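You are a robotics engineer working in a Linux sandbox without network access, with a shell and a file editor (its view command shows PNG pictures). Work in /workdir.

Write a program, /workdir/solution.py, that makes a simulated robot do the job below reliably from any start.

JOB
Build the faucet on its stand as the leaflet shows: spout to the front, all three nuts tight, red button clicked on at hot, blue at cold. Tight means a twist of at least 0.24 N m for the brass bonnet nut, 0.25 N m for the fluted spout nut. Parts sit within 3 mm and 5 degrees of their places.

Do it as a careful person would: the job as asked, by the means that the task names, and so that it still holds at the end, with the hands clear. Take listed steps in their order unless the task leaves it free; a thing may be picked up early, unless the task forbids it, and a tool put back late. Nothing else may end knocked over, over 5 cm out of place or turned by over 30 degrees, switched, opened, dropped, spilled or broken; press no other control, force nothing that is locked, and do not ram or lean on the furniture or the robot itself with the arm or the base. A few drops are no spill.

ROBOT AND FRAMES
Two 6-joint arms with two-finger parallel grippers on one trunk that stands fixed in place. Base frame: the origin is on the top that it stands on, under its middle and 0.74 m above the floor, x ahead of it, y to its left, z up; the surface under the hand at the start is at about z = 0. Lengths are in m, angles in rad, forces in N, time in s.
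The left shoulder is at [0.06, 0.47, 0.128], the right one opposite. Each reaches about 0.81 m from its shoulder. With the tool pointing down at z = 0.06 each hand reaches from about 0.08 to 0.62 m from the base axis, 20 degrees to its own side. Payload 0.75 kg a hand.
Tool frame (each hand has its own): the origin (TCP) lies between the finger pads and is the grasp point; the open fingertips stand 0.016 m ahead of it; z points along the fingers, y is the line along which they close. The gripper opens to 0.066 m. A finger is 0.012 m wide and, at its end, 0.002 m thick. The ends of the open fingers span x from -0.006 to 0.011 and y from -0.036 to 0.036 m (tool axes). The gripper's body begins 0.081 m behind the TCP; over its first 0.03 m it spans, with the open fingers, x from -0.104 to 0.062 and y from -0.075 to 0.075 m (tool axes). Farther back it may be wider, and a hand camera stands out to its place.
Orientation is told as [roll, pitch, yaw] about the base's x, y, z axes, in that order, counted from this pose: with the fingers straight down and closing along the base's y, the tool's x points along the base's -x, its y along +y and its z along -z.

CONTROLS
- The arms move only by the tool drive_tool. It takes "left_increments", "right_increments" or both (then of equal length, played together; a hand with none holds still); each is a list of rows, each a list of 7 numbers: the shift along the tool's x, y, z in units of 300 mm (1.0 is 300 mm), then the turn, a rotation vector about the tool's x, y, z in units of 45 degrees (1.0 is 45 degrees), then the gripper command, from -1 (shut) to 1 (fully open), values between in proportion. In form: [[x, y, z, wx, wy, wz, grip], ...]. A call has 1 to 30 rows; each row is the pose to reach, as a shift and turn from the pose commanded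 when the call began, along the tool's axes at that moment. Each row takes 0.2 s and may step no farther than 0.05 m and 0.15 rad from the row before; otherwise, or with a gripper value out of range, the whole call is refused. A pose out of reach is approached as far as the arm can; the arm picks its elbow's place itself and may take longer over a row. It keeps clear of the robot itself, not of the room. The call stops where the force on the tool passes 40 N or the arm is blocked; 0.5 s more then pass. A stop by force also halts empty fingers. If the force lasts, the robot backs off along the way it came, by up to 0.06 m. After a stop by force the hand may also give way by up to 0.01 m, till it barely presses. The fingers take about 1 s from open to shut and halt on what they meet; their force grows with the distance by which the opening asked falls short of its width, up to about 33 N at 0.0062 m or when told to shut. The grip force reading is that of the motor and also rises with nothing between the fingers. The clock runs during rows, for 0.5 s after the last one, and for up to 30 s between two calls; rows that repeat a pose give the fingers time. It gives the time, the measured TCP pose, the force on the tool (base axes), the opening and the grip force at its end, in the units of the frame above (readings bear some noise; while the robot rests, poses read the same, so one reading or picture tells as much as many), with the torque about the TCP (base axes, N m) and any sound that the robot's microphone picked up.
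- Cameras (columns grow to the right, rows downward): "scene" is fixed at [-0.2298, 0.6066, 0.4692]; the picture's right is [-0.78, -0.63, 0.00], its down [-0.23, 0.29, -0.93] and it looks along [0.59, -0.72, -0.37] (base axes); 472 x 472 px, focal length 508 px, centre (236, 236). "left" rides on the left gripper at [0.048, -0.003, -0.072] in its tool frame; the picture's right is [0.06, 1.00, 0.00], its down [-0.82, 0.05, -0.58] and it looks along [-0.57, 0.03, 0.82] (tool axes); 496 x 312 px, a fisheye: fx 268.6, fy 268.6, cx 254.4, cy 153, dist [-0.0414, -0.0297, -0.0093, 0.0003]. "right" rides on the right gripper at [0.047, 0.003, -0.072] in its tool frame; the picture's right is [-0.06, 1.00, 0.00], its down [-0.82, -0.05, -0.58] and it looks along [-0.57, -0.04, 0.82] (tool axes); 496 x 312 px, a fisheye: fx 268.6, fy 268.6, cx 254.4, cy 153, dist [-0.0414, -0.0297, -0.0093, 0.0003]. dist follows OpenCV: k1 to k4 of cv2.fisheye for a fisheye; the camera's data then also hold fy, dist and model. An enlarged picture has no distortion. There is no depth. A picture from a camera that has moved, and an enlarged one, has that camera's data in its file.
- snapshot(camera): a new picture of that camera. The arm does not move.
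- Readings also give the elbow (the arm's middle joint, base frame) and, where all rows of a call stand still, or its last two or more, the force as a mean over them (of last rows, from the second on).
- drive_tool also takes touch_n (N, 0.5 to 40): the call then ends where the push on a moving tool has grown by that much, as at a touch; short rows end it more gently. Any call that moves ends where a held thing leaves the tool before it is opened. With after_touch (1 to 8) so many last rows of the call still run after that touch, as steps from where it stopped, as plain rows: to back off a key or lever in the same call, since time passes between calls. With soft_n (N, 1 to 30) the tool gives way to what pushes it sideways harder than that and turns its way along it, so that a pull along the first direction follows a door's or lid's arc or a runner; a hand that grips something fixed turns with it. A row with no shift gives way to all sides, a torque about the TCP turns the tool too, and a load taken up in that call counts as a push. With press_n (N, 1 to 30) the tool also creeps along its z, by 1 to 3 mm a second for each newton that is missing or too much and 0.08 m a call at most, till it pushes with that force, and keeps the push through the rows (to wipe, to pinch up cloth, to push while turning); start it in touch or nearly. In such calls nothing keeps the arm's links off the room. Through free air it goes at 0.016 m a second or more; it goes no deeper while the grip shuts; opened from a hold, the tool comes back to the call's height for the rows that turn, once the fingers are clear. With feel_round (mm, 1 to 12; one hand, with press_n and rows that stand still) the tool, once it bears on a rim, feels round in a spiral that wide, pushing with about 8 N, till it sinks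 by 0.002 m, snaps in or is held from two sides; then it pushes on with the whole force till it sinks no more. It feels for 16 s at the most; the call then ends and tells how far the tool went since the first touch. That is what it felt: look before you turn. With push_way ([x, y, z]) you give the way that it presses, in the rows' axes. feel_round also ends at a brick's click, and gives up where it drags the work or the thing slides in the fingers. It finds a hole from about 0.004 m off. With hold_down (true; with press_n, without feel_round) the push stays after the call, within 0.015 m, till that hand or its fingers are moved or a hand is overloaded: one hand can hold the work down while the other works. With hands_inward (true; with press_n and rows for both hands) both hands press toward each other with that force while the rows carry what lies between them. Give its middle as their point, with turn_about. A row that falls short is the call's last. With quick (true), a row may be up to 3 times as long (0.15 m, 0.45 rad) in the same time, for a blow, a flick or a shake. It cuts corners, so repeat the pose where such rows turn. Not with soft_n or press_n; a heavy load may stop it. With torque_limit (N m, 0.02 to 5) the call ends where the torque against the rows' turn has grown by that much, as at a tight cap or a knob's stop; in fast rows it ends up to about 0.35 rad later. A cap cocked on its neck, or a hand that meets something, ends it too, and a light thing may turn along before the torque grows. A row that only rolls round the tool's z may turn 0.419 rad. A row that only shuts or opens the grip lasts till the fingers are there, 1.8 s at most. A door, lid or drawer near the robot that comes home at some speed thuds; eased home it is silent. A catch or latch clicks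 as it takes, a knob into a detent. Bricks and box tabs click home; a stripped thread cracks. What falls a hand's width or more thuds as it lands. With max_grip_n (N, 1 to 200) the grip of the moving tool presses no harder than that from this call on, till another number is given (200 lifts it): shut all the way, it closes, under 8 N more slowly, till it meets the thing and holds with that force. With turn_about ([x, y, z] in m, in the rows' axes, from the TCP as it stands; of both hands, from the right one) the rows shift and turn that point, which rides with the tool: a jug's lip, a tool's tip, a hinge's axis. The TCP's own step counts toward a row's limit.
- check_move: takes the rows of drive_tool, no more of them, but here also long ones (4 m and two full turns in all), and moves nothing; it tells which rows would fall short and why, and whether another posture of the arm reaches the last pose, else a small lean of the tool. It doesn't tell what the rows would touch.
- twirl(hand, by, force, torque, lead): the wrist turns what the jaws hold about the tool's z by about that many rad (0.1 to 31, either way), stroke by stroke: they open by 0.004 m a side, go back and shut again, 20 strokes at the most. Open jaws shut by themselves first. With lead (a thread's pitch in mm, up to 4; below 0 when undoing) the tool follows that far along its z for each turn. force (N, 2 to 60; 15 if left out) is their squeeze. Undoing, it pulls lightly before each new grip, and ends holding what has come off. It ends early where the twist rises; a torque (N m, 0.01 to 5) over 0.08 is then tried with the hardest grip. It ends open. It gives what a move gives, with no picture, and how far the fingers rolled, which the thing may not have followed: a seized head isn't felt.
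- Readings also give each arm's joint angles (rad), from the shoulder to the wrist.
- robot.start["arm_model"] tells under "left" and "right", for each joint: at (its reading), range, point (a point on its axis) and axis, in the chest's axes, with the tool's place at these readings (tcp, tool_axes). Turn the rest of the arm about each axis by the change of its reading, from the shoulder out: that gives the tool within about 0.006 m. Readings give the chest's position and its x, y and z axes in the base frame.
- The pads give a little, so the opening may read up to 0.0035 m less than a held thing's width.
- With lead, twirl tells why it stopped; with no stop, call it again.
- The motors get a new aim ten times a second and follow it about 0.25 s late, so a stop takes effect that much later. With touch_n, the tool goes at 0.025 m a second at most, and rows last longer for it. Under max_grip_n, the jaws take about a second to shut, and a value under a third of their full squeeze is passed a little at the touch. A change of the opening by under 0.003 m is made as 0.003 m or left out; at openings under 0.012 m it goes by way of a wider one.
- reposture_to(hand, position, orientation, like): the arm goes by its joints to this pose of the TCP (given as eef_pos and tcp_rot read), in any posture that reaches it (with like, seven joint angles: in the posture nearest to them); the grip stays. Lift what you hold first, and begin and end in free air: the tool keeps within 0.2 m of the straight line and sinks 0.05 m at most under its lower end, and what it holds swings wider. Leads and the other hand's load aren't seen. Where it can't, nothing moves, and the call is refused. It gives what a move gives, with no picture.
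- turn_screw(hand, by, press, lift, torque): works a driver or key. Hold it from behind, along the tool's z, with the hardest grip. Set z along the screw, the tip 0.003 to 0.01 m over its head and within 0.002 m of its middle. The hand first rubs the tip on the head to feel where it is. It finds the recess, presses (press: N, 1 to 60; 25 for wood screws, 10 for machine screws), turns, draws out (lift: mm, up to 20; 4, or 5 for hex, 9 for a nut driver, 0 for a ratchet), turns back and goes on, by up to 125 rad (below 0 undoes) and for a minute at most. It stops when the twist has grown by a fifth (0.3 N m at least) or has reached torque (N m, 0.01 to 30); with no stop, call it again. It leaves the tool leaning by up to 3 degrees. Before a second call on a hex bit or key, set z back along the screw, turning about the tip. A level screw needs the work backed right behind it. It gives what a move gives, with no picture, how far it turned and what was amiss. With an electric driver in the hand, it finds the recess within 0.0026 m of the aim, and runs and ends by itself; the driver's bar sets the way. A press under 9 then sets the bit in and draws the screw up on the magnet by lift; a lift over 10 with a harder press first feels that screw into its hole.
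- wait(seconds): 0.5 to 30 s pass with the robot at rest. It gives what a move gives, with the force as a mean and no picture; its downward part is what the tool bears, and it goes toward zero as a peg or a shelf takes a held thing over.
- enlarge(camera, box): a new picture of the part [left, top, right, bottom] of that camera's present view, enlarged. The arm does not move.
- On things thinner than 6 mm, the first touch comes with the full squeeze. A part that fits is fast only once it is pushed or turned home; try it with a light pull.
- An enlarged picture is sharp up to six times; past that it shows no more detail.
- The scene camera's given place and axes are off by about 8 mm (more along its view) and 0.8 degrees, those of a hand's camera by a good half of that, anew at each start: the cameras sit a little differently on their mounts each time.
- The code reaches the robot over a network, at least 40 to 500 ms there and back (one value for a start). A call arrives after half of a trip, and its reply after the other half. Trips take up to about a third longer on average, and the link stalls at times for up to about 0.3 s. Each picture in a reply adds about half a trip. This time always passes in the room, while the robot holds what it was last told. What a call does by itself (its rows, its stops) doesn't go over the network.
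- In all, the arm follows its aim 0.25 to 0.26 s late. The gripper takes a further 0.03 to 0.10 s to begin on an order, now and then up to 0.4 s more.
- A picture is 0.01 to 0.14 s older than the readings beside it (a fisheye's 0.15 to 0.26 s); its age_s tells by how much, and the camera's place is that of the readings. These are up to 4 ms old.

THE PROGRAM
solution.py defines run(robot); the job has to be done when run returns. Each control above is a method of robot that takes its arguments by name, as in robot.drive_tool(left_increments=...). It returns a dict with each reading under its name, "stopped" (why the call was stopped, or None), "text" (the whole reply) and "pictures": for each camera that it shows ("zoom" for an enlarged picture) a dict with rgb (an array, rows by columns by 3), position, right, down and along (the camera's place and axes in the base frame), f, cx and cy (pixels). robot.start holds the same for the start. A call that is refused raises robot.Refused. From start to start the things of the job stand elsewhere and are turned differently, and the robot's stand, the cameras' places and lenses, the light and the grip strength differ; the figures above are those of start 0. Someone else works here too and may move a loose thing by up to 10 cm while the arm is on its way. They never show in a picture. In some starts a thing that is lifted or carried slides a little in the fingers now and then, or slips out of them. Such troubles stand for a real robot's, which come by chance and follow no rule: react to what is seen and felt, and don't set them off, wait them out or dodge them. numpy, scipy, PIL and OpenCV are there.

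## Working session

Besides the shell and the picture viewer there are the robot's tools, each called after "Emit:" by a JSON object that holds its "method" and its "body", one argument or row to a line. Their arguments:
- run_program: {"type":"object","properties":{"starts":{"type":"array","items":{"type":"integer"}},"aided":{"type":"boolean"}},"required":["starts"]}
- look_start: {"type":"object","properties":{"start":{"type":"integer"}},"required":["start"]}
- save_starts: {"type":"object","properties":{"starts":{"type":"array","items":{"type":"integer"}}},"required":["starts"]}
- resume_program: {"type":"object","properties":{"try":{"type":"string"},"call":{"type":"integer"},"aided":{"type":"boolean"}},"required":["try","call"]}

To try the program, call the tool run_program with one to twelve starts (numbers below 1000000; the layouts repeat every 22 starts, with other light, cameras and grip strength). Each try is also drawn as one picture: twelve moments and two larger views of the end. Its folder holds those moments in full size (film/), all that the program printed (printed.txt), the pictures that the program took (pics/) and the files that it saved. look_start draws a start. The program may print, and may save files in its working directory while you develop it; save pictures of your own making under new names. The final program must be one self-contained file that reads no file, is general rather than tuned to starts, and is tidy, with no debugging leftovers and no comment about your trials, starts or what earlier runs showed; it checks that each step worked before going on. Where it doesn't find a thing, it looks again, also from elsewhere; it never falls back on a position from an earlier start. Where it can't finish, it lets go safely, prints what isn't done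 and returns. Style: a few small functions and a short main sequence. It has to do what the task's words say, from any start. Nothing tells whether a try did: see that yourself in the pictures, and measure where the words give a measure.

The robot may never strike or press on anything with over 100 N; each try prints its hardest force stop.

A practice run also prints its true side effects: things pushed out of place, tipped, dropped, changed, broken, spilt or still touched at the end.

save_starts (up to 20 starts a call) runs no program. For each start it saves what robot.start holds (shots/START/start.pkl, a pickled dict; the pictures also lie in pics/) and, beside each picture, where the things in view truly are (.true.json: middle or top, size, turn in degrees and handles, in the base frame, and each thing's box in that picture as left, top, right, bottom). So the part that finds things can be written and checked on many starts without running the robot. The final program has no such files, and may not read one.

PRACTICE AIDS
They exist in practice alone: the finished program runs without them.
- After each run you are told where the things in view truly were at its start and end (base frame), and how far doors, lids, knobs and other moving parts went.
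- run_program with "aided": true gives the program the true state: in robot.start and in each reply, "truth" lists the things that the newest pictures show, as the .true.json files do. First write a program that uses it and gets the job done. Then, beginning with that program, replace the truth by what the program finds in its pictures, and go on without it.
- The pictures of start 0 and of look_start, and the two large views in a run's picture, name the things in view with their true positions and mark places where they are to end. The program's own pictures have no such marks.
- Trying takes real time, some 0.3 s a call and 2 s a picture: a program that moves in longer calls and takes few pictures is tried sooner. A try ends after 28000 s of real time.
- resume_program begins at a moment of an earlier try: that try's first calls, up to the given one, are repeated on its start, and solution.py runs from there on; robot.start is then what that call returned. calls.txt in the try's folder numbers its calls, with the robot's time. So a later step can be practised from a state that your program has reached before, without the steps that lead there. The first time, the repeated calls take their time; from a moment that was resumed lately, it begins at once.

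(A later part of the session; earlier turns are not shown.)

```bash
cd /workdir; cat src/h_steps.py
```

```text
# ---------------------------------------------------------------- the leaflet's steps

@dataclass(frozen=True)
class Step:
    """A part goes on the post at y. Heights are those of its foot (mm): it meets the post at rim, is carried down to stop
    or within slack of it, and pushed (N) to its seat, where it may click. A nut is then screwed down by its thread.
    A part that a nut will drag round is set ahead of its yaw."""
    kind: Kind
    y: float
    rim: float
    stop: float
    slack: float
    seat: float
    push: float = 4
    thread: float = 0
    clicks: bool = False
    yaws: tuple = tuple(range(0, 360, 15))
    ahead: float = 0

    def place(self, height, yaw=0):
        return upright(0, self.y, height * MM, yaw * DEGREE)


STEPS = (Step(deck_plate, MIDDLE, 118, 42.5, 8, 42.5, yaws=(0,)),
         *(Step(cartridge, y, 76, 58, 6, 52, push=32) for y in (COLD, HOT)),
         *(Step(gasket, y, 123.3, 86, 15, 78.6, push=32) for y in (HOT, COLD)),
         *(Step(bonnet_nut, y, 104, 70, 8, 70, thread=7) for y in (COLD, HOT)),
         Step(diverter, MIDDLE, 118.5, 97, 8, 92),
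         Step(seal_ring, MIDDLE, 119, 117.5, 4, 56),
         Step(spout, MIDDLE, 118.5, 60, 8, 60, yaws=(180,), ahead=8),
         Step(seal_ring, MIDDLE, 119, 117.5, 4, 102),
         Step(spout_nut, MIDDLE, 119, 112.3, 4, 112.3, thread=6.3),
         *(Step(dome, y, 89.5, 56, 8, 56) for y in (COLD, HOT)),
         *(Step(handle, y, 121.5, 94, 8, 94, push=12, yaws=(0, 90, 180, 270)) for y in (HOT, COLD)),
         Step(red_button, HOT, 122, 115.3, 3.5, 114, push=32, clicks=True),
         Step(blue_button, COLD, 122, 115.3, 3.5, 114, push=32, clicks=True))
MAY_TURN = {spout_nut: spout, handle: handle, blue_button: handle}


def headroom(bench, step):
    """How far above its stop a part has to come in over the post."""
    return bench.top(step.place(0)) + (9 - step.stop) * MM


def grip_for(part, attempt):
    if part.kind is seal_ring:
        on_peg = part.cloud()[:, 2].min() > FLOOR[cells(part.place[:3, 3])] + 4 * MM
        return RING_ON_PEG[attempt] if on_peg else RING_BY_WALL
    return part.kind.flip if part.kind.flip and tilt(part.place) > 1 else part.kind.grip


def fetch(bench, step):
    """Takes up a part for the step, by way of a free place where it lies askew or where one grip or one hand will not do."""
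    kind, seat, relaid = step.kind, step.place(step.seat), False
    if not bench.lying_about(kind):
        survey(bench, kind)
    part = min(bench.lying_about(kind), key=lambda part: (tilt(part.place) > 0.25, np.linalg.norm(gap(part.place, seat)[:2])))
    goals = [(0, step.place(step.stop, yaw + step.ahead)) for yaw in step.yaws]
    for attempt in range(8):
        askew, grip = kind not in (spout, seal_ring) and part.askew(), grip_for(part, attempt)
        carry = None if askew else plan(bench, part, grip, goals, headroom(bench, step), np.inf if relaid else GRAZING)
        if carry and pick_up(bench, carry):
            return carry
        if not carry:
            places = free_places(bench, part, seat) if askew or not relaid else []
            relay = plan(bench, part, kind.carry or grip, places, 30 * MM)
            if not relay:
                raise Trouble(f'the {kind.name} cannot be reached')
            if pick_up(bench, relay):
                part, relaid = lay_down(bench, relay.hand, relay.goal), True
    raise Trouble(f'the {kind.name} does not come along')


def set_on(hand, goal, step, above):
    """Sets the part that the hand holds over its post on that post; returns it as it was let go."""
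    hand.locate()
    check_grip(hand, look=True)
    aim = goal @ invert(hand.load.place)
    aim = nudged(aim, OFFSET)  #D
    hand.settle(raised(aim, above), 0.6 * MM)
    if hand.grip is RING_BY_WALL:
        hand.inch(raised(aim, 3 * MM), 4, clear=0)
    else:
        lower(hand, find_way_on(hand, aim, (step.rim - step.stop) * MM), step.push, step.slack * MM)
    return let_go(hand)


def put_on(bench, carry, step):
    hand, above, bench.near_post = carry.hand, headroom(bench, step), True
    bench.travel(hand, raised(carry.goal, above) @ invert(hand.load.place))
    return set_on(hand, carry.goal, step, above - 3 * MM)


def hanging_ring(bench, step):
    """Looks at the top of the post from two sides; gives the ring that has caught there, or None."""
    top = step.place(step.rim)
    hand = bench.nearest_hand(top)
    for side in (-1.3, 1.3):
        hand.opening = OPEN
        bench.travel(hand, pose(top[:3, 3] + 45 * MM * UP, pointing(bearing(hand.arm(top)) + side)))
        hand.locate()
        view = hand.close_up(placed(top, RING.cloud), 14 * MM)
        place = match_hanging_ring(view)
        log('   hang?', keep_fit(view, 'hang', RING, top if place is None else place), place is not None and brief(place), truth(hand.robot, 'x seal ring', top if place is None else place))  #D
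        if place is not None:
            return Part(seal_ring, place)
    return None


def level_ring(bench, step):
    """For as long as a ring hangs cocked on its post: takes it by its sides, levels it round the diverter and sets it on anew."""
    for _ in range(6):
        ring = hanging_ring(bench, step)
        if ring is None:
            return
        carry = plan(bench, ring, RING_ON_POST, [(0, step.place(step.stop))], 10 * MM)
        if carry is None:
            break
        hand, above = carry.hand, 4.5 * MM
        hover(bench, hand, ring, carry.grip, carry.hold)
        take_hold(hand, ring, carry.grip, carry.hold)
        try:
            hand.settle(raised(carry.goal, above) @ invert(hand.load.place), MM)
            set_on(hand, carry.goal, step, above)
        except Trouble:
            log('  LEVELLING FAILED', traceback.format_exc()[-100:])  #D
            open_hand(hand)
    raise Trouble('the seal ring hangs on the top of its post')


def sits(bench, part, step, snaps):
    """Presses a part home; tells whether it is on its post at all.

    One that clicks is pressed until more than so many snaps were heard.
    """
    for spin in (0, 90, 45, 135):
        if step.kind is seal_ring:
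            level_ring(bench, step)
        clicked = step.clicks and bench.snaps > snaps
        proud = press_on(bench, part, 4 if clicked else step.push, step.thread * MM, spin) / MM
        if proud < -1.9 - step.thread:
            return False
        if proud < 2 and (not step.clicks or bench.snaps > snaps or spin == 135):
            return True
    raise Trouble(f'the {part.kind.name} does not go home')


def mount(bench, part, step):
    """Fetches a part and brings it to its seat."""
    snaps = bench.snaps
    left = put_on(bench, fetch(bench, step), step).place
    part.place = step.place(step.seat, bearing(left[:, 0]) / DEGREE)
    if (step.stop > step.seat or abs(left[2, 3] - part.place[2, 3]) > 1.5 * MM) and not sits(bench, part, step, snaps):
        raise Trouble(f'the {part.kind.name} is not on its post')


def do_step(bench, step):
    """Fits one part; after a mishap it frees the hand, finds out where the part has got to, and goes on from there."""
    part, snaps, bench.near_post = Part(step.kind, step.place(step.seat, step.yaws[0])), bench.snaps, False
    for hand in bench.hands:
        hand.mishaps.clear()
    for attempt in range(9):
        try:
            if attempt:
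                bench.near_post &= free_hand(bench) is None
                bench.loose = [other for other in bench.loose if other.kind is not step.kind]
            afresh = not (bench.near_post and sits(bench, part, step, snaps))
            if afresh:
                mount(bench, part, step)
            if step.thread:
                tighten(bench, part, (step.seat - step.thread) * MM, brisk=4 * afresh)
            bench.fitted.append(part)
            return
        except Trouble as trouble:
            print(f'{trouble}; trying again')
            log('  TROUBLE', trouble)  #D
            bench.busy.mishaps.append(bench.busy.tool)
    raise Trouble(f'the {step.kind.name} could not be fitted')


def set_straight(bench, part, step):
    """Turns a fitted part until it shows in line with the stand. A spout that is turned the way in which its nut comes undone
    is taken a little farther, and the nut is tightened again."""
    for _ in range(7):
        try:
            angle = skew(bench, part, step.yaws)
            if abs(angle) < min(2.8 * DEGREE, 3.5 * MM / part.kind.shape.size):
                return
            undoing = part.kind is spout and angle < 0
            swing(bench, part, undoing * 3 * DEGREE - angle)
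            if undoing:
                tighten(bench, bench.fitted[-1], bench.fitted[-1].place[2, 3])
        except Trouble as trouble:
            print(f'{trouble}; trying again')
            log('  TROUBLE', trouble)  #D
            open_hand(bench.busy)
    raise Trouble(f'the {part.kind.name} cannot be set straight')


def assemble(bench):
    find_stand(bench)
    calibrate(bench)
    for step in STEPS:
        checkpoint(bench, step)  #D
        do_step(bench, step)
        for part, earlier in zip(bench.fitted, STEPS):
            if part.kind is MAY_TURN.get(step.kind):
                set_straight(bench, part, earlier)


def run(robot):
    robot = Spy(robot)  #D
    bench = Bench(robot)
    try:
        assemble(bench)
        print('The faucet is built.')
    except (Trouble, robot.Refused) as trouble:
        print(f'Stopped: {trouble}. Not fitted:', ', '.join(step.kind.name for step in STEPS[len(bench.fitted):]) or 'nothing')
        with suppress(Trouble, robot.Refused):
            free_hand(bench)
    with suppress(Trouble, robot.Refused):
        bench.park()
```

```bash
cd /workdir; cat src/g_skills.py
```

```text
# ---------------------------------------------------------------- taking and laying down

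SLIDES = np.vstack([lattice(MM, 0.5 * MM, BACK, LEFT) - depth * MM * UP for depth in range(3, 13)])


def sight(hand, part, shifts, swing):
    """A part's pose and how clearly it shows (1 is clear), from a close look; it may be shifted, and its far end swung round.

    If that suits clearly better, a held part has slid down in the fingers.
    """
    shape, held = part.kind.shape, part is hand.load
    place = hand.tool @ part.place if held else part.place
    view = hand.close_up(placed(place, shape.cloud))
    turns = np.zeros((1, 3)) if shape.round and tilt(place) < 1 else lattice(swing / shape.size, MM / shape.size, UP)
    found, clarity = match(view, shape, place, shifts, turns)
    if part.kind is seal_ring:
        found, share = match_ring(view, found)
        found, clarity = found if share > 0.42 else place, share / 0.7 * seal_ring.clarity
    elif held:
        lower, then = match(view, shape, place, SLIDES, turns)
        if then > 1.1 * clarity: log('   other? %.2f -> %.2f' % (clarity, then), mm(gap(place, lower)))  #D
        if then > 1.25 * max(clarity, 0.7 * part.kind.clarity):
            found, clarity = lower, then
    tag = ('held ' if hand.load else 'pre ' if shifts[:, 0].any() else 'set ') + part.kind.name  #D
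    log('  ', tag, keep_fit(view, tag, shape, found, guess=place), brief(found), 'moved', mm(gap(place, found))[[0, 1, 2, 5]], 'c %.2f' % clarity, truth(hand.robot, tag, found), 'slide', (hand.errors[18:20] / MM).round(1))  #D
    return found, clarity / part.kind.clarity


def see_load(hand, tipping=0.6):
    """Looks how the part sits in the fingers; tells whether it shows there, and has tipped by less than so much."""
    place, clarity = sight(hand, hand.load, lattice(3 * MM, 0.5 * MM, BACK, LEFT), 6 * MM)
    step, hand.load.place = gap(hand.tool @ hand.load.place, place), invert(hand.tool) @ place
    return clarity > 0.7 and step[2] > -4 * MM and np.hypot(*step[3:5]) < tipping


def in_fingers(hand, look=False):
    """Whether the load is still held: a firm grip tells by its width, a light one only by sight."""
    if hand.grip.shut:
        return see_load(hand)
    if look and hand.holding():
        see_load(hand)
    return hand.holding()


def check_grip(hand, look=False):
    if not in_fingers(hand, look):
        raise Trouble(f'the {hand.load.kind.name} is not in the fingers')


def take_hold(hand, part, grip, hold):
    """Brings the open fingers down round a part and grips it; beside a thin part they first feel for the floor."""
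    tool = part.place @ hold
    hand.settle(tool, (0.5 if grip.shut else 1.5) * MM)
    if part.cloud()[:, 2].max() < FLOOR[cells(part.place[:3, 3])] + 7 * MM:
        hand.inch(tool, 4)
        hand.follow([hand.angles], 0)
    log('   reach', mm(gap(tool, hand.tool)), hand.force)  #D
    if hand.above(tool) > 2.5 * MM:
        raise Trouble(f'something keeps the fingers from the {part.kind.name}')
    hand.jaws(grip.shut * MM)
    log('   shut', mm(gap(tool, hand.tool))[:3], 'w %.1f' % (hand.width / MM), 'f', hand.reply[hand.side + '_grasp_force'])  #D
    hand.grip, hand.load = grip, Part(part.kind, invert(hand.tool) @ part.place)
    hand.load.place[1, 3] = invert(hold)[1, 3]
    if not grip.shut:
        check_grip(hand)


def ease_off(hand):
    """Draws a lightly held ring off its peg, along its own axis so that it does not bind; tells whether it comes along."""
    way = np.r_[(hand.tool @ hand.load.place)[:3, 2], 0, 0, 0]
    hand.inch(nudged(hand.tool, 4 * MM * way), 24, way=-1, clear=-np.inf)
    if not see_load(hand, 0.12):
        return False
    hand.move(nudged(hand.tool, 12 * MM * way), pace=2 * MM, press=0)
    return True


def pick_up(bench, carry):
    """Looks at a part closely, grips and raises it. Tells whether it has it, or else has to plan for it anew."""
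    hand, part, grip = carry.hand, carry.part, carry.grip
    hand.opening, hand.load, planned = OPEN, None, part.place @ carry.hold
    above = min(part.cloud()[:, 2].max() - planned[2, 3] + 30 * MM, 55 * MM)
    bench.travel(hand, raised(planned, above))
    hand.locate()
    part.place, clarity = sight(hand, part, lattice(6 * MM, 0.5 * MM, BACK, LEFT), 6 * MM)
    tool = part.place @ carry.hold
    if clarity < 0.6 and grip is not RING_BY_WALL:
        raise Trouble(f'the {part.kind.name} is not where it was')
    if np.hypot(*gap(planned, tool)[3:5]) > 0.2:
        return False
    hand.jaws(grip.approach * MM)
    hand.settle(raised(tool, above - 8 * MM), 1.2 * MM)
    take_hold(hand, part, grip, carry.hold)
    if grip.shut and not ease_off(hand):
        let_go(hand)
        hand.mishaps.append(tool)
        return False
    hand.rise((25 if grip.shut else 40) * MM)
    check_grip(hand)
    bench.loose.remove(part)
    return True


def let_go(hand):
    """Opens the fingers and draws them up clear of the part; returns that."""
    part, hand.load = Part(hand.load.kind, hand.tool @ hand.load.place), None
    hand.follow([hand.angles], 0)
    hand.jaws(hand.grip.release * MM)
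    hand.rise(max(part.cloud()[:, 2].max() + 22 * MM - hand.tool[2, 3], 20 * MM))
    return part


def lay_down(bench, hand, goal):
    tool = goal @ invert(hand.load.place)
    bench.travel(hand, raised(tool, 12 * MM))
    check_grip(hand)
    hand.inch(tool, 4, clear=2 * MM)
    part = let_go(hand)
    log('   laid', brief(part.place))  #D
    part.place = pose([*part.place[:2, 3], goal[2, 3]], goal[:3, :3])
    bench.loose.append(part)
    return part


def open_hand(hand):
    if hand.load:
        let_go(hand)
    else:
        hand.jaws(min(hand.width + 8 * MM, OPEN))
        hand.rise(30 * MM)


def place_for_load(bench, hand):
    """The handiest free place for what the hand holds, or None."""
    part, hold = Part(hand.load.kind, hand.tool @ hand.load.place), invert(hand.load.place)
    rooms, least, best = bench.rooms(part), np.inf, None
    for cost, goal in free_places(bench, part, part.place):
        if cost < least:
            cost += effort(hand, raised(goal @ hold, 4 * MM), 30 * MM, hand.grip.release * MM, rooms)
        if cost < least:
            least, best = cost, goal
    return best


def free_hand(bench):
    """After a mishap: lays down what the hand still holds and returns it, else opens the hand and draws it up."""
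    hand = bench.busy
    if hand is None:
        return None
    if hand.load and in_fingers(hand) and (goal := place_for_load(bench, hand)) is not None:
        place = hand.tool @ hand.load.place
        hand.rise(np.clip(bench.top(place) + 5 * MM - place[2, 3], 5 * MM, 90 * MM))
        return lay_down(bench, hand, goal)
    open_hand(hand)
    return None


# ---------------------------------------------------------------- fitting by touch

TIGHT = 0.45  # N m at the wrist's motor: what the nuts need, the joint's friction and a margin
SEARCH = np.c_[np.r_[np.zeros((2, 3)), circle(1.4 * MM, 0)[[0, 3, 1, 4, 2, 5]]], np.zeros((8, 3))]


def find_way_on(hand, aim, rim):
    """Sets the held part on the mouth of its post, at the height rim above aim, and hops about until it goes in.

    Gives the aim that fits.
    """
    for hop, shift in enumerate(SEARCH):
        target = nudged(aim, shift)
        if hop:
            hand.rise(4 * MM, pace=2 * MM)
            hand.settle(raised(target, rim + 5 * MM), 0.6 * MM)
        depth = min(2 * MM, rim)
        hand.inch(raised(target, rim - depth), 4, clear=depth + MM)
        if hand.above(aim) < rim - 1.8 * MM:
            return target
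    raise Trouble(f'the {hand.load.kind.name} does not find its way on')


def wiggle(hand, aim, radius):
    """Presses lightly and feels round in a circle, with a slight twist."""
    centre = raised(aim, hand.above(aim) - MM)
    steps = [size * radius * np.array([np.cos(angle), np.sin(angle), 0, 0, 0, 10 * np.sin(2 * angle)])
             for angle, size in zip(np.arange(12) * np.pi / 4, [0.5, *[1] * 9, 0.5, 0])]
    if not hand.follow(hand.path([nudged(centre, step) for step in steps], 1), 5, hand.downward()):
        hand.check_stop()
    log('   wiggle %.1f' % (radius / MM), mm(gap(aim, hand.tool))[:3])  #D


def lower(hand, aim, push, slack):
    """Brings the held part down its post until the hand is at aim or within slack of it; held up, it feels for the way."""
    hand.inch(aim, 4)
    level, tries = hand.above(aim), 0
    while hand.above(aim) > (1.5 * MM if tries < 2 else slack):
        if tries == 4:
            raise Trouble(f'the {hand.load.kind.name} does not go on')
        tries += 1
        wiggle(hand, aim, (0.2 + tries) * MM)
        hand.inch(aim, push)
        if hand.above(aim) < level - 4 * MM:
            level, tries = hand.above(aim), 1


def press_on(bench, part, push, below, spin):
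    """Presses on a part's face until it gives no more; tells how far it stands above its place, down to so far below."""
    spins = [spin + half + more for half in (0, 180) for more in (0, 15, -15, 30, -30)]
    hand, hold = come_over(bench, part, replace(part.kind.face, spins=spins))
    aim = part.place @ hold
    hand.inch(raised(aim, -below), push)
    if hand.above(aim) > 2 * MM and push > 4:
        wiggle(hand, aim, 1.2 * MM)
        hand.inch(raised(aim, -below), push)
    proud = hand.above(aim)
    hand.follow([hand.angles], 0)
    hand.opening = part.kind.face.release * MM
    hand.rise(15 * MM)
    log('   proud %.1f' % (proud / MM))  #D
    return proud


def screw_stroke(hand, rows):
    """Turns the held nut clockwise by two thirds of a turn, pressing lightly; tells whether it got tight on the way."""
    clockwise = -np.sign(hand.true_forward(hand.angles)[1][5, 5]) * np.eye(6)[5]
    order = hand.angles + hand.lead(hand.angles, hand.downward(), 2) * (clockwise == 0)
    for stretch in np.linspace(0, 240 * DEGREE, rows + 1)[1:].reshape(-1, 30):
        if not hand.send([order + clockwise * angle for angle in stretch], torque_limit=0.12):
            break
    else:
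        log('   stroke', brieft(hand.tool), 'w %.1f Mz %.2f' % (hand.width / MM, hand.twist), hand.force)  #D
        return False
    order[5] = hand.angles[5]
    for _ in range(12):
        order = order + clockwise * 3 * DEGREE
        if not hand.send([order] * 2):
            raise Trouble('a nut jams')
        log('    creep', brieft(hand.tool), 'lag %.2f Mz %.2f w %.1f' % ((order - hand.angles) @ clockwise * STIFFNESS[5], hand.twist, hand.width / MM))  #D
        if hand.twist > TIGHT:
            return True
    return False


def tighten(bench, part, seat, brisk=0):
    """Screws a nut down to the height seat, stroke by stroke; the first so many may be brisk."""
    hand, grip = bench.nearest_hand(part.place), part.kind.grip
    first = bearing(hand.arm(part.place)) + 135 * DEGREE
    position, flat = [*part.place[:2, 3], seat + grip.tool(0, 0)[2, 3] + 3 * MM], bearing(part.place[:, 0])
    hand.opening = grip.release * MM
    for stroke in range(12):
        tool = pose(position, pointing(first + wrapped(flat - first, 60 * DEGREE)))
        if stroke == 0:
            bench.travel(hand, raised(tool, 45 * MM))
            hand.locate()
            hand.settle(raised(tool, 35 * MM), 1.5 * MM)
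        else:
            hand.follow([np.r_[hand.angles[:5], hand.angles_for(tool)[5]]], 0, quick=True)
        hand.move(tool, pace=5 * MM)
        hand.jaws(0)
        if not -3 < hand.width / MM - grip.width < 7:
            raise Trouble(f'the fingers missed the {part.kind.name}')
        tight, flat = screw_stroke(hand, 30 if stroke < brisk else 60), bearing(-hand.tool[:, 0])
        hand.follow([hand.angles], 0)
        hand.jaws(grip.release * MM)
        part.place = upright(*position[:2], seat if tight else part.place[2, 3], flat)
        if tight:
            return hand.rise(20 * MM)
    raise Trouble(f'the {part.kind.name} does not get tight')


def skew(bench, part, yaws):
    """Looks how a part is turned on its post; tells how far that is from the nearest of the yaws."""
    hand, middle, size = bench.nearest_hand(part.place), part.cloud().mean(0), part.kind.shape.size
    for side in (0, 0.6, -0.6):
        hand.opening = OPEN
        over = upright(*middle[:2], 0.19 + size / 5, bearing(hand.arm(part.place)) + side)
        bench.travel(hand, over @ pose([-0.03, 0, 0], pointing(0)))
        hand.locate()
        place, clarity = sight(hand, part, lattice(MM, 0.5 * MM, UP), min(0.8 * size, 50 * MM))
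        if clarity > 0.8:
            part.place = upright(*part.place[:3, 3], bearing(place[:, 0]))
            return min((wrapped(bearing(place[:, 0]) - yaw * DEGREE) for yaw in yaws), key=abs)
    raise Trouble(f'the {part.kind.name} does not show on its post')


def swing(bench, part, angle):
    """Turns a part on its post."""
    hand, hold = come_over(bench, part, part.kind.lever)
    take_hold(hand, part, part.kind.lever, hold)
    aim = goal = part.place @ upright(0, 0, 0, angle) @ invert(hand.load.place)
    for _ in range(4):
        hand.move(aim, pace=2 * MM, press=0)
        aim = nudged(aim, 0.8 * gap(hand.tool, goal) * [1, 1, 0, 0, 0, 1])
        log('    swing', mm(gap(goal, hand.tool)), hand.force)  #D
    part.place = upright(*part.place[:3, 3], bearing(let_go(hand).place[:, 0]))
```

```bash
cd /workdir; ls runs/067_start131; cat runs/067_start131/printed.txt | head -40; sed -n 930,1000p runs/067_start131/calls.txt | cut -c1-220
```

```text
calls.txt
film
film.png
pics
printed.txt
solution.py
the right hand was stopped: stopped in row 10 (right hand): the force on the tool passed its limit at 40 N (the readings are from after the stop); the commanded pose is now the measured one; trying again
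the right hand was stopped: stopped in row 11 (right hand): the force on the tool passed its limit at 40 N (the readings are from after the stop); the commanded pose is now the measured one; trying again
the right hand was stopped: stopped in row 10 (right hand): the force on the tool passed its limit at 40 N (the readings are from after the stop); the commanded pose is now the measured one; trying again
Stopped: the spout cannot be set straight. Not fitted: dome, dome, handle, handle, red button, blue button
930 1677.6 s drive_tool
931 1678.8 s drive_tool
932 1682.0 s drive_tool
933 1683.2 s drive_tool
934 1684.6 s drive_tool
935 1685.8 s drive_tool
936 1686.9 s drive_tool
937 1688.9 s drive_tool
938 1690.5 s drive_tool
939 1691.5 s reposture_to
940 1697.2 s drive_tool
941 1697.5 s enlarge
942 1697.9 s enlarge
943 1702.0 s drive_tool
944 1702.2 s enlarge
945 1703.4 s drive_tool
946 1704.7 s drive_tool
947 1706.3 s drive_tool
948 1707.6 s drive_tool
949 1711.0 s drive_tool
950 1712.4 s drive_tool
951 1713.8 s drive_tool
952 1715.0 s drive_tool
953 1720.4 s drive_tool
954 1723.1 s drive_tool
955 1724.5 s drive_tool
956 1725.7 s drive_tool
957 1726.9 s drive_tool
958 1729.7 s drive_tool
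959 1731.2 s drive_tool
960 1732.2 s reposture_to
961 1736.6 s drive_tool
962 1736.9 s enlarge
963 1737.3 s enlarge
964 1742.2 s drive_tool
965 1742.4 s enlarge
966 1743.6 s drive_tool
967 1744.8 s drive_tool
968 1746.3 s drive_tool
969 1747.7 s drive_tool
970 1749.2 s drive_tool
971 1750.6 s drive_tool
972 1751.9 s drive_tool
973 1755.3 s drive_tool
974 1756.7 s drive_tool
975 1758.1 s drive_tool
976 1759.3 s drive_tool
977 1761.7 s drive_tool
978 1764.5 s drive_tool
979 1765.9 s drive_tool
980 1767.1 s drive_tool
981 1768.2 s drive_tool
982 1771.0 s drive_tool
983 1772.7 s drive_tool
984 1773.7 s reposture_to
985 1778.1 s drive_tool
986 1778.4 s enlarge
987 1778.9 s enlarge
988 1784.0 s drive_tool
989 1784.3 s enlarge
990 1785.7 s drive_tool
991 1786.9 s drive_tool
992 1788.5 s drive_tool
993 1791.9 s drive_tool
994 1793.3 s drive_tool
995 1794.5 s drive_tool
996 1796.5 s drive_tool
997 1798.9 s drive_tool
998 1801.6 s drive_tool
999 1803.0 s drive_tool
1000 1804.2 s drive_tool
```

```bash
cd /workdir; ./mp 4 380 067_start131 1003 1004 1025 1026 1049 1050 1070 1071 1092 1093 1135 1136
```

```text
(no output)
```

View /workdir/v/a.png

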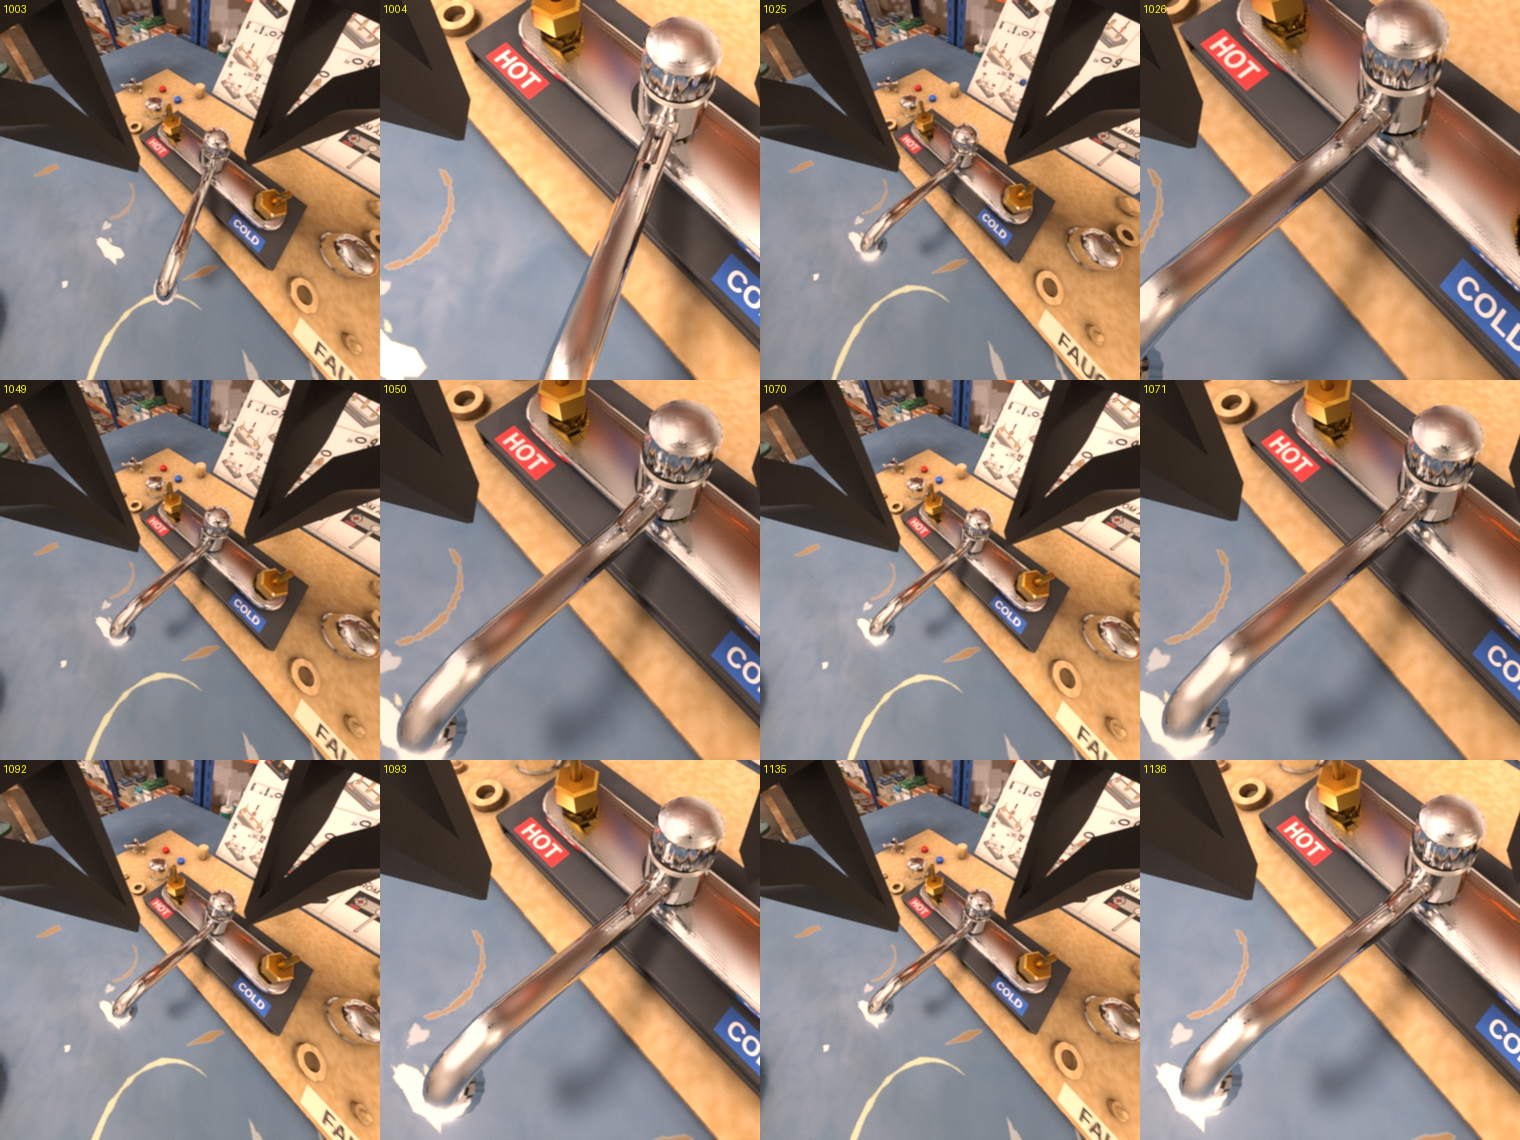

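```bash
cd /workdir; ls runs/067_start131/pics | grep zoom.png | tr '\n' ' ' | sed 's/_zoom.png//g' | cut -c1-2000; echo; ./mp 5 300 067_start131 765 785 786 795 796 839 840 855 858 860 861 877 878 882 883 885 908 909 918 919
```

```text
006 009 011 014 017 019 020 023 024 028 031 034 037 039 040 043 044 046 049 051 054 057 059 062 066 068 071 074 077 079 082 085 086 096 097 1003 1004 1006 1025 1026 1028 1049 1050 1052 1070 1071 1073 1092 1093 1095 1116 1117 1119 1135 1136 1138 137 138 150 151 176 201 202 212 213 234 260 261 272 273 309 341 342 353 354 382 412 413 425 426 459 533 534 544 545 564 636 637 647 648 666 684 685 703 706 708 709 725 726 729 730 732 764 765 785 786 795 796 839 840 855 858 860 861 877 878 882 883 885 908 909 918 919 935 
```

View /workdir/v/a.png

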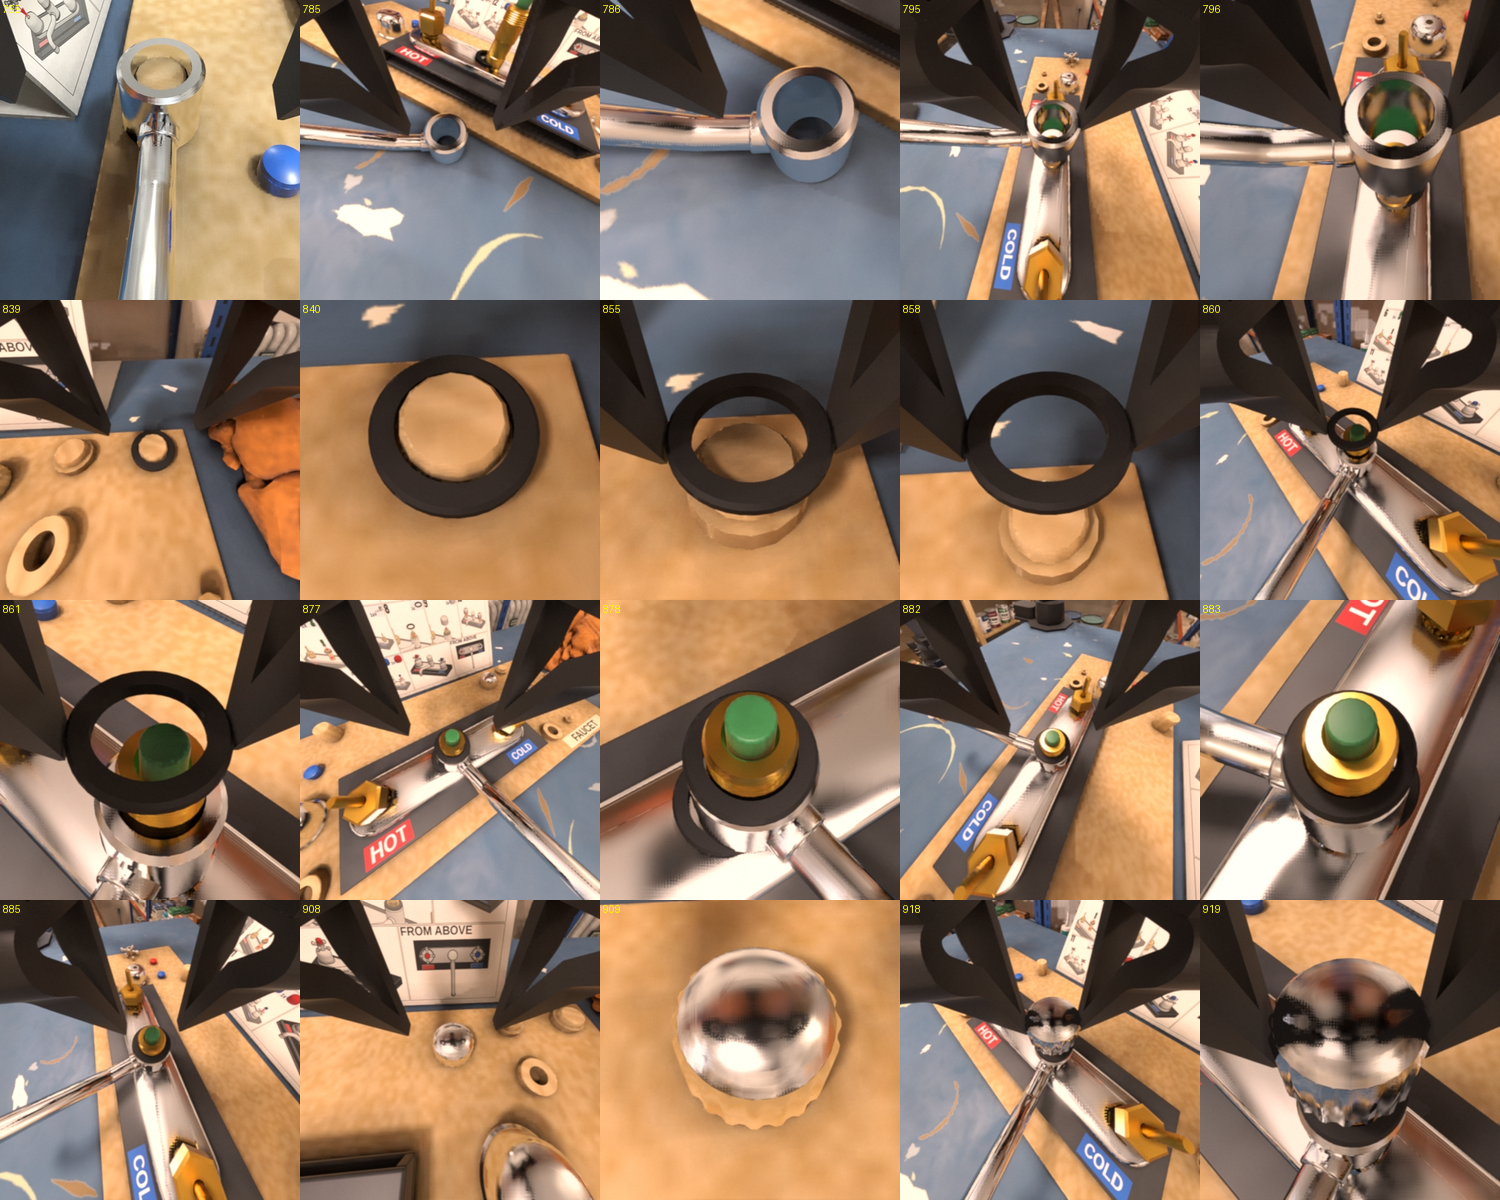

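```bash
cd /workdir; ./mp 4 380 067_start131 684 685 703 706 708 709 725 726 729 730 732 785; sed -n 690,800p runs/067_start131/calls.txt | tr '\n' ';' | sed 's/drive_tool/d/g'
```

```text
690 1227.6 s d;691 1228.8 s d;692 1229.9 s d;693 1231.1 s d;694 1232.3 s d;695 1233.5 s d;696 1234.7 s d;697 1235.8 s d;698 1237.0 s d;699 1238.2 s d;700 1239.4 s d;701 1240.5 s d;702 1241.7 s d;703 1243.1 s d;704 1245.0 s d;705 1252.5 s d;706 1257.5 s d;707 1257.8 s enlarge;708 1258.2 s enlarge;709 1259.8 s d;710 1261.1 s d;711 1263.2 s d;712 1266.4 s d;713 1267.8 s d;714 1269.0 s d;715 1271.8 s d;716 1278.0 s d;717 1279.1 s d;718 1280.3 s d;719 1281.5 s d;720 1282.7 s d;721 1284.1 s d;722 1285.5 s d;723 1286.6 s d;724 1289.9 s d;725 1296.0 s d;726 1302.5 s d;727 1302.8 s enlarge;728 1303.2 s enlarge;729 1304.7 s d;730 1305.9 s d;731 1307.5 s d;732 1309.6 s d;733 1311.3 s d;734 1312.5 s d;735 1315.5 s d;736 1321.5 s d;737 1321.8 s enlarge;738 1322.2 s enlarge;739 1324.1 s d;740 1325.4 s d;741 1326.6 s d;742 1327.8 s d;743 1329.0 s d;744 1330.1 s d;745 1331.3 s d;746 1332.5 s d;747 1333.7 s d;748 1335.4 s d;749 1336.8 s d;750 1338.2 s d;751 1339.5 s d;752 1340.7 s d;753 1342.0 s d;754 1343.3 s d;755 1344.5 s d;756 1345.7 s d;757 1346.8 s d;758 1348.0 s d;759 1349.2 s d;760 1350.4 s d;761 1351.6 s d;762 1352.8 s d;763 1354.0 s d;764 1355.2 s d;765 1356.4 s d;766 1357.6 s d;767 1358.8 s d;768 1360.0 s d;769 1361.2 s d;770 1362.4 s d;771 1363.7 s d;772 1364.8 s d;773 1366.0 s d;774 1367.4 s d;775 1368.6 s d;776 1369.7 s d;777 1372.7 s d;778 1379.9 s d;779 1382.9 s d;780 1383.1 s enlarge;781 1383.6 s enlarge;782 1385.0 s d;783 1386.2 s d;784 1388.2 s d;785 1389.6 s d;786 1391.0 s d;787 1393.0 s d;788 1394.4 s d;789 1395.8 s d;790 1397.2 s d;791 1398.4 s d;792 1399.6 s d;793 1400.8 s d;794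 1401.9 s d;795 1403.1 s d;796 1403.4 s enlarge;797 1406.2 s d;798 1408.5 s d;799 1408.8 s enlarge;800 1414.7 s d;
```

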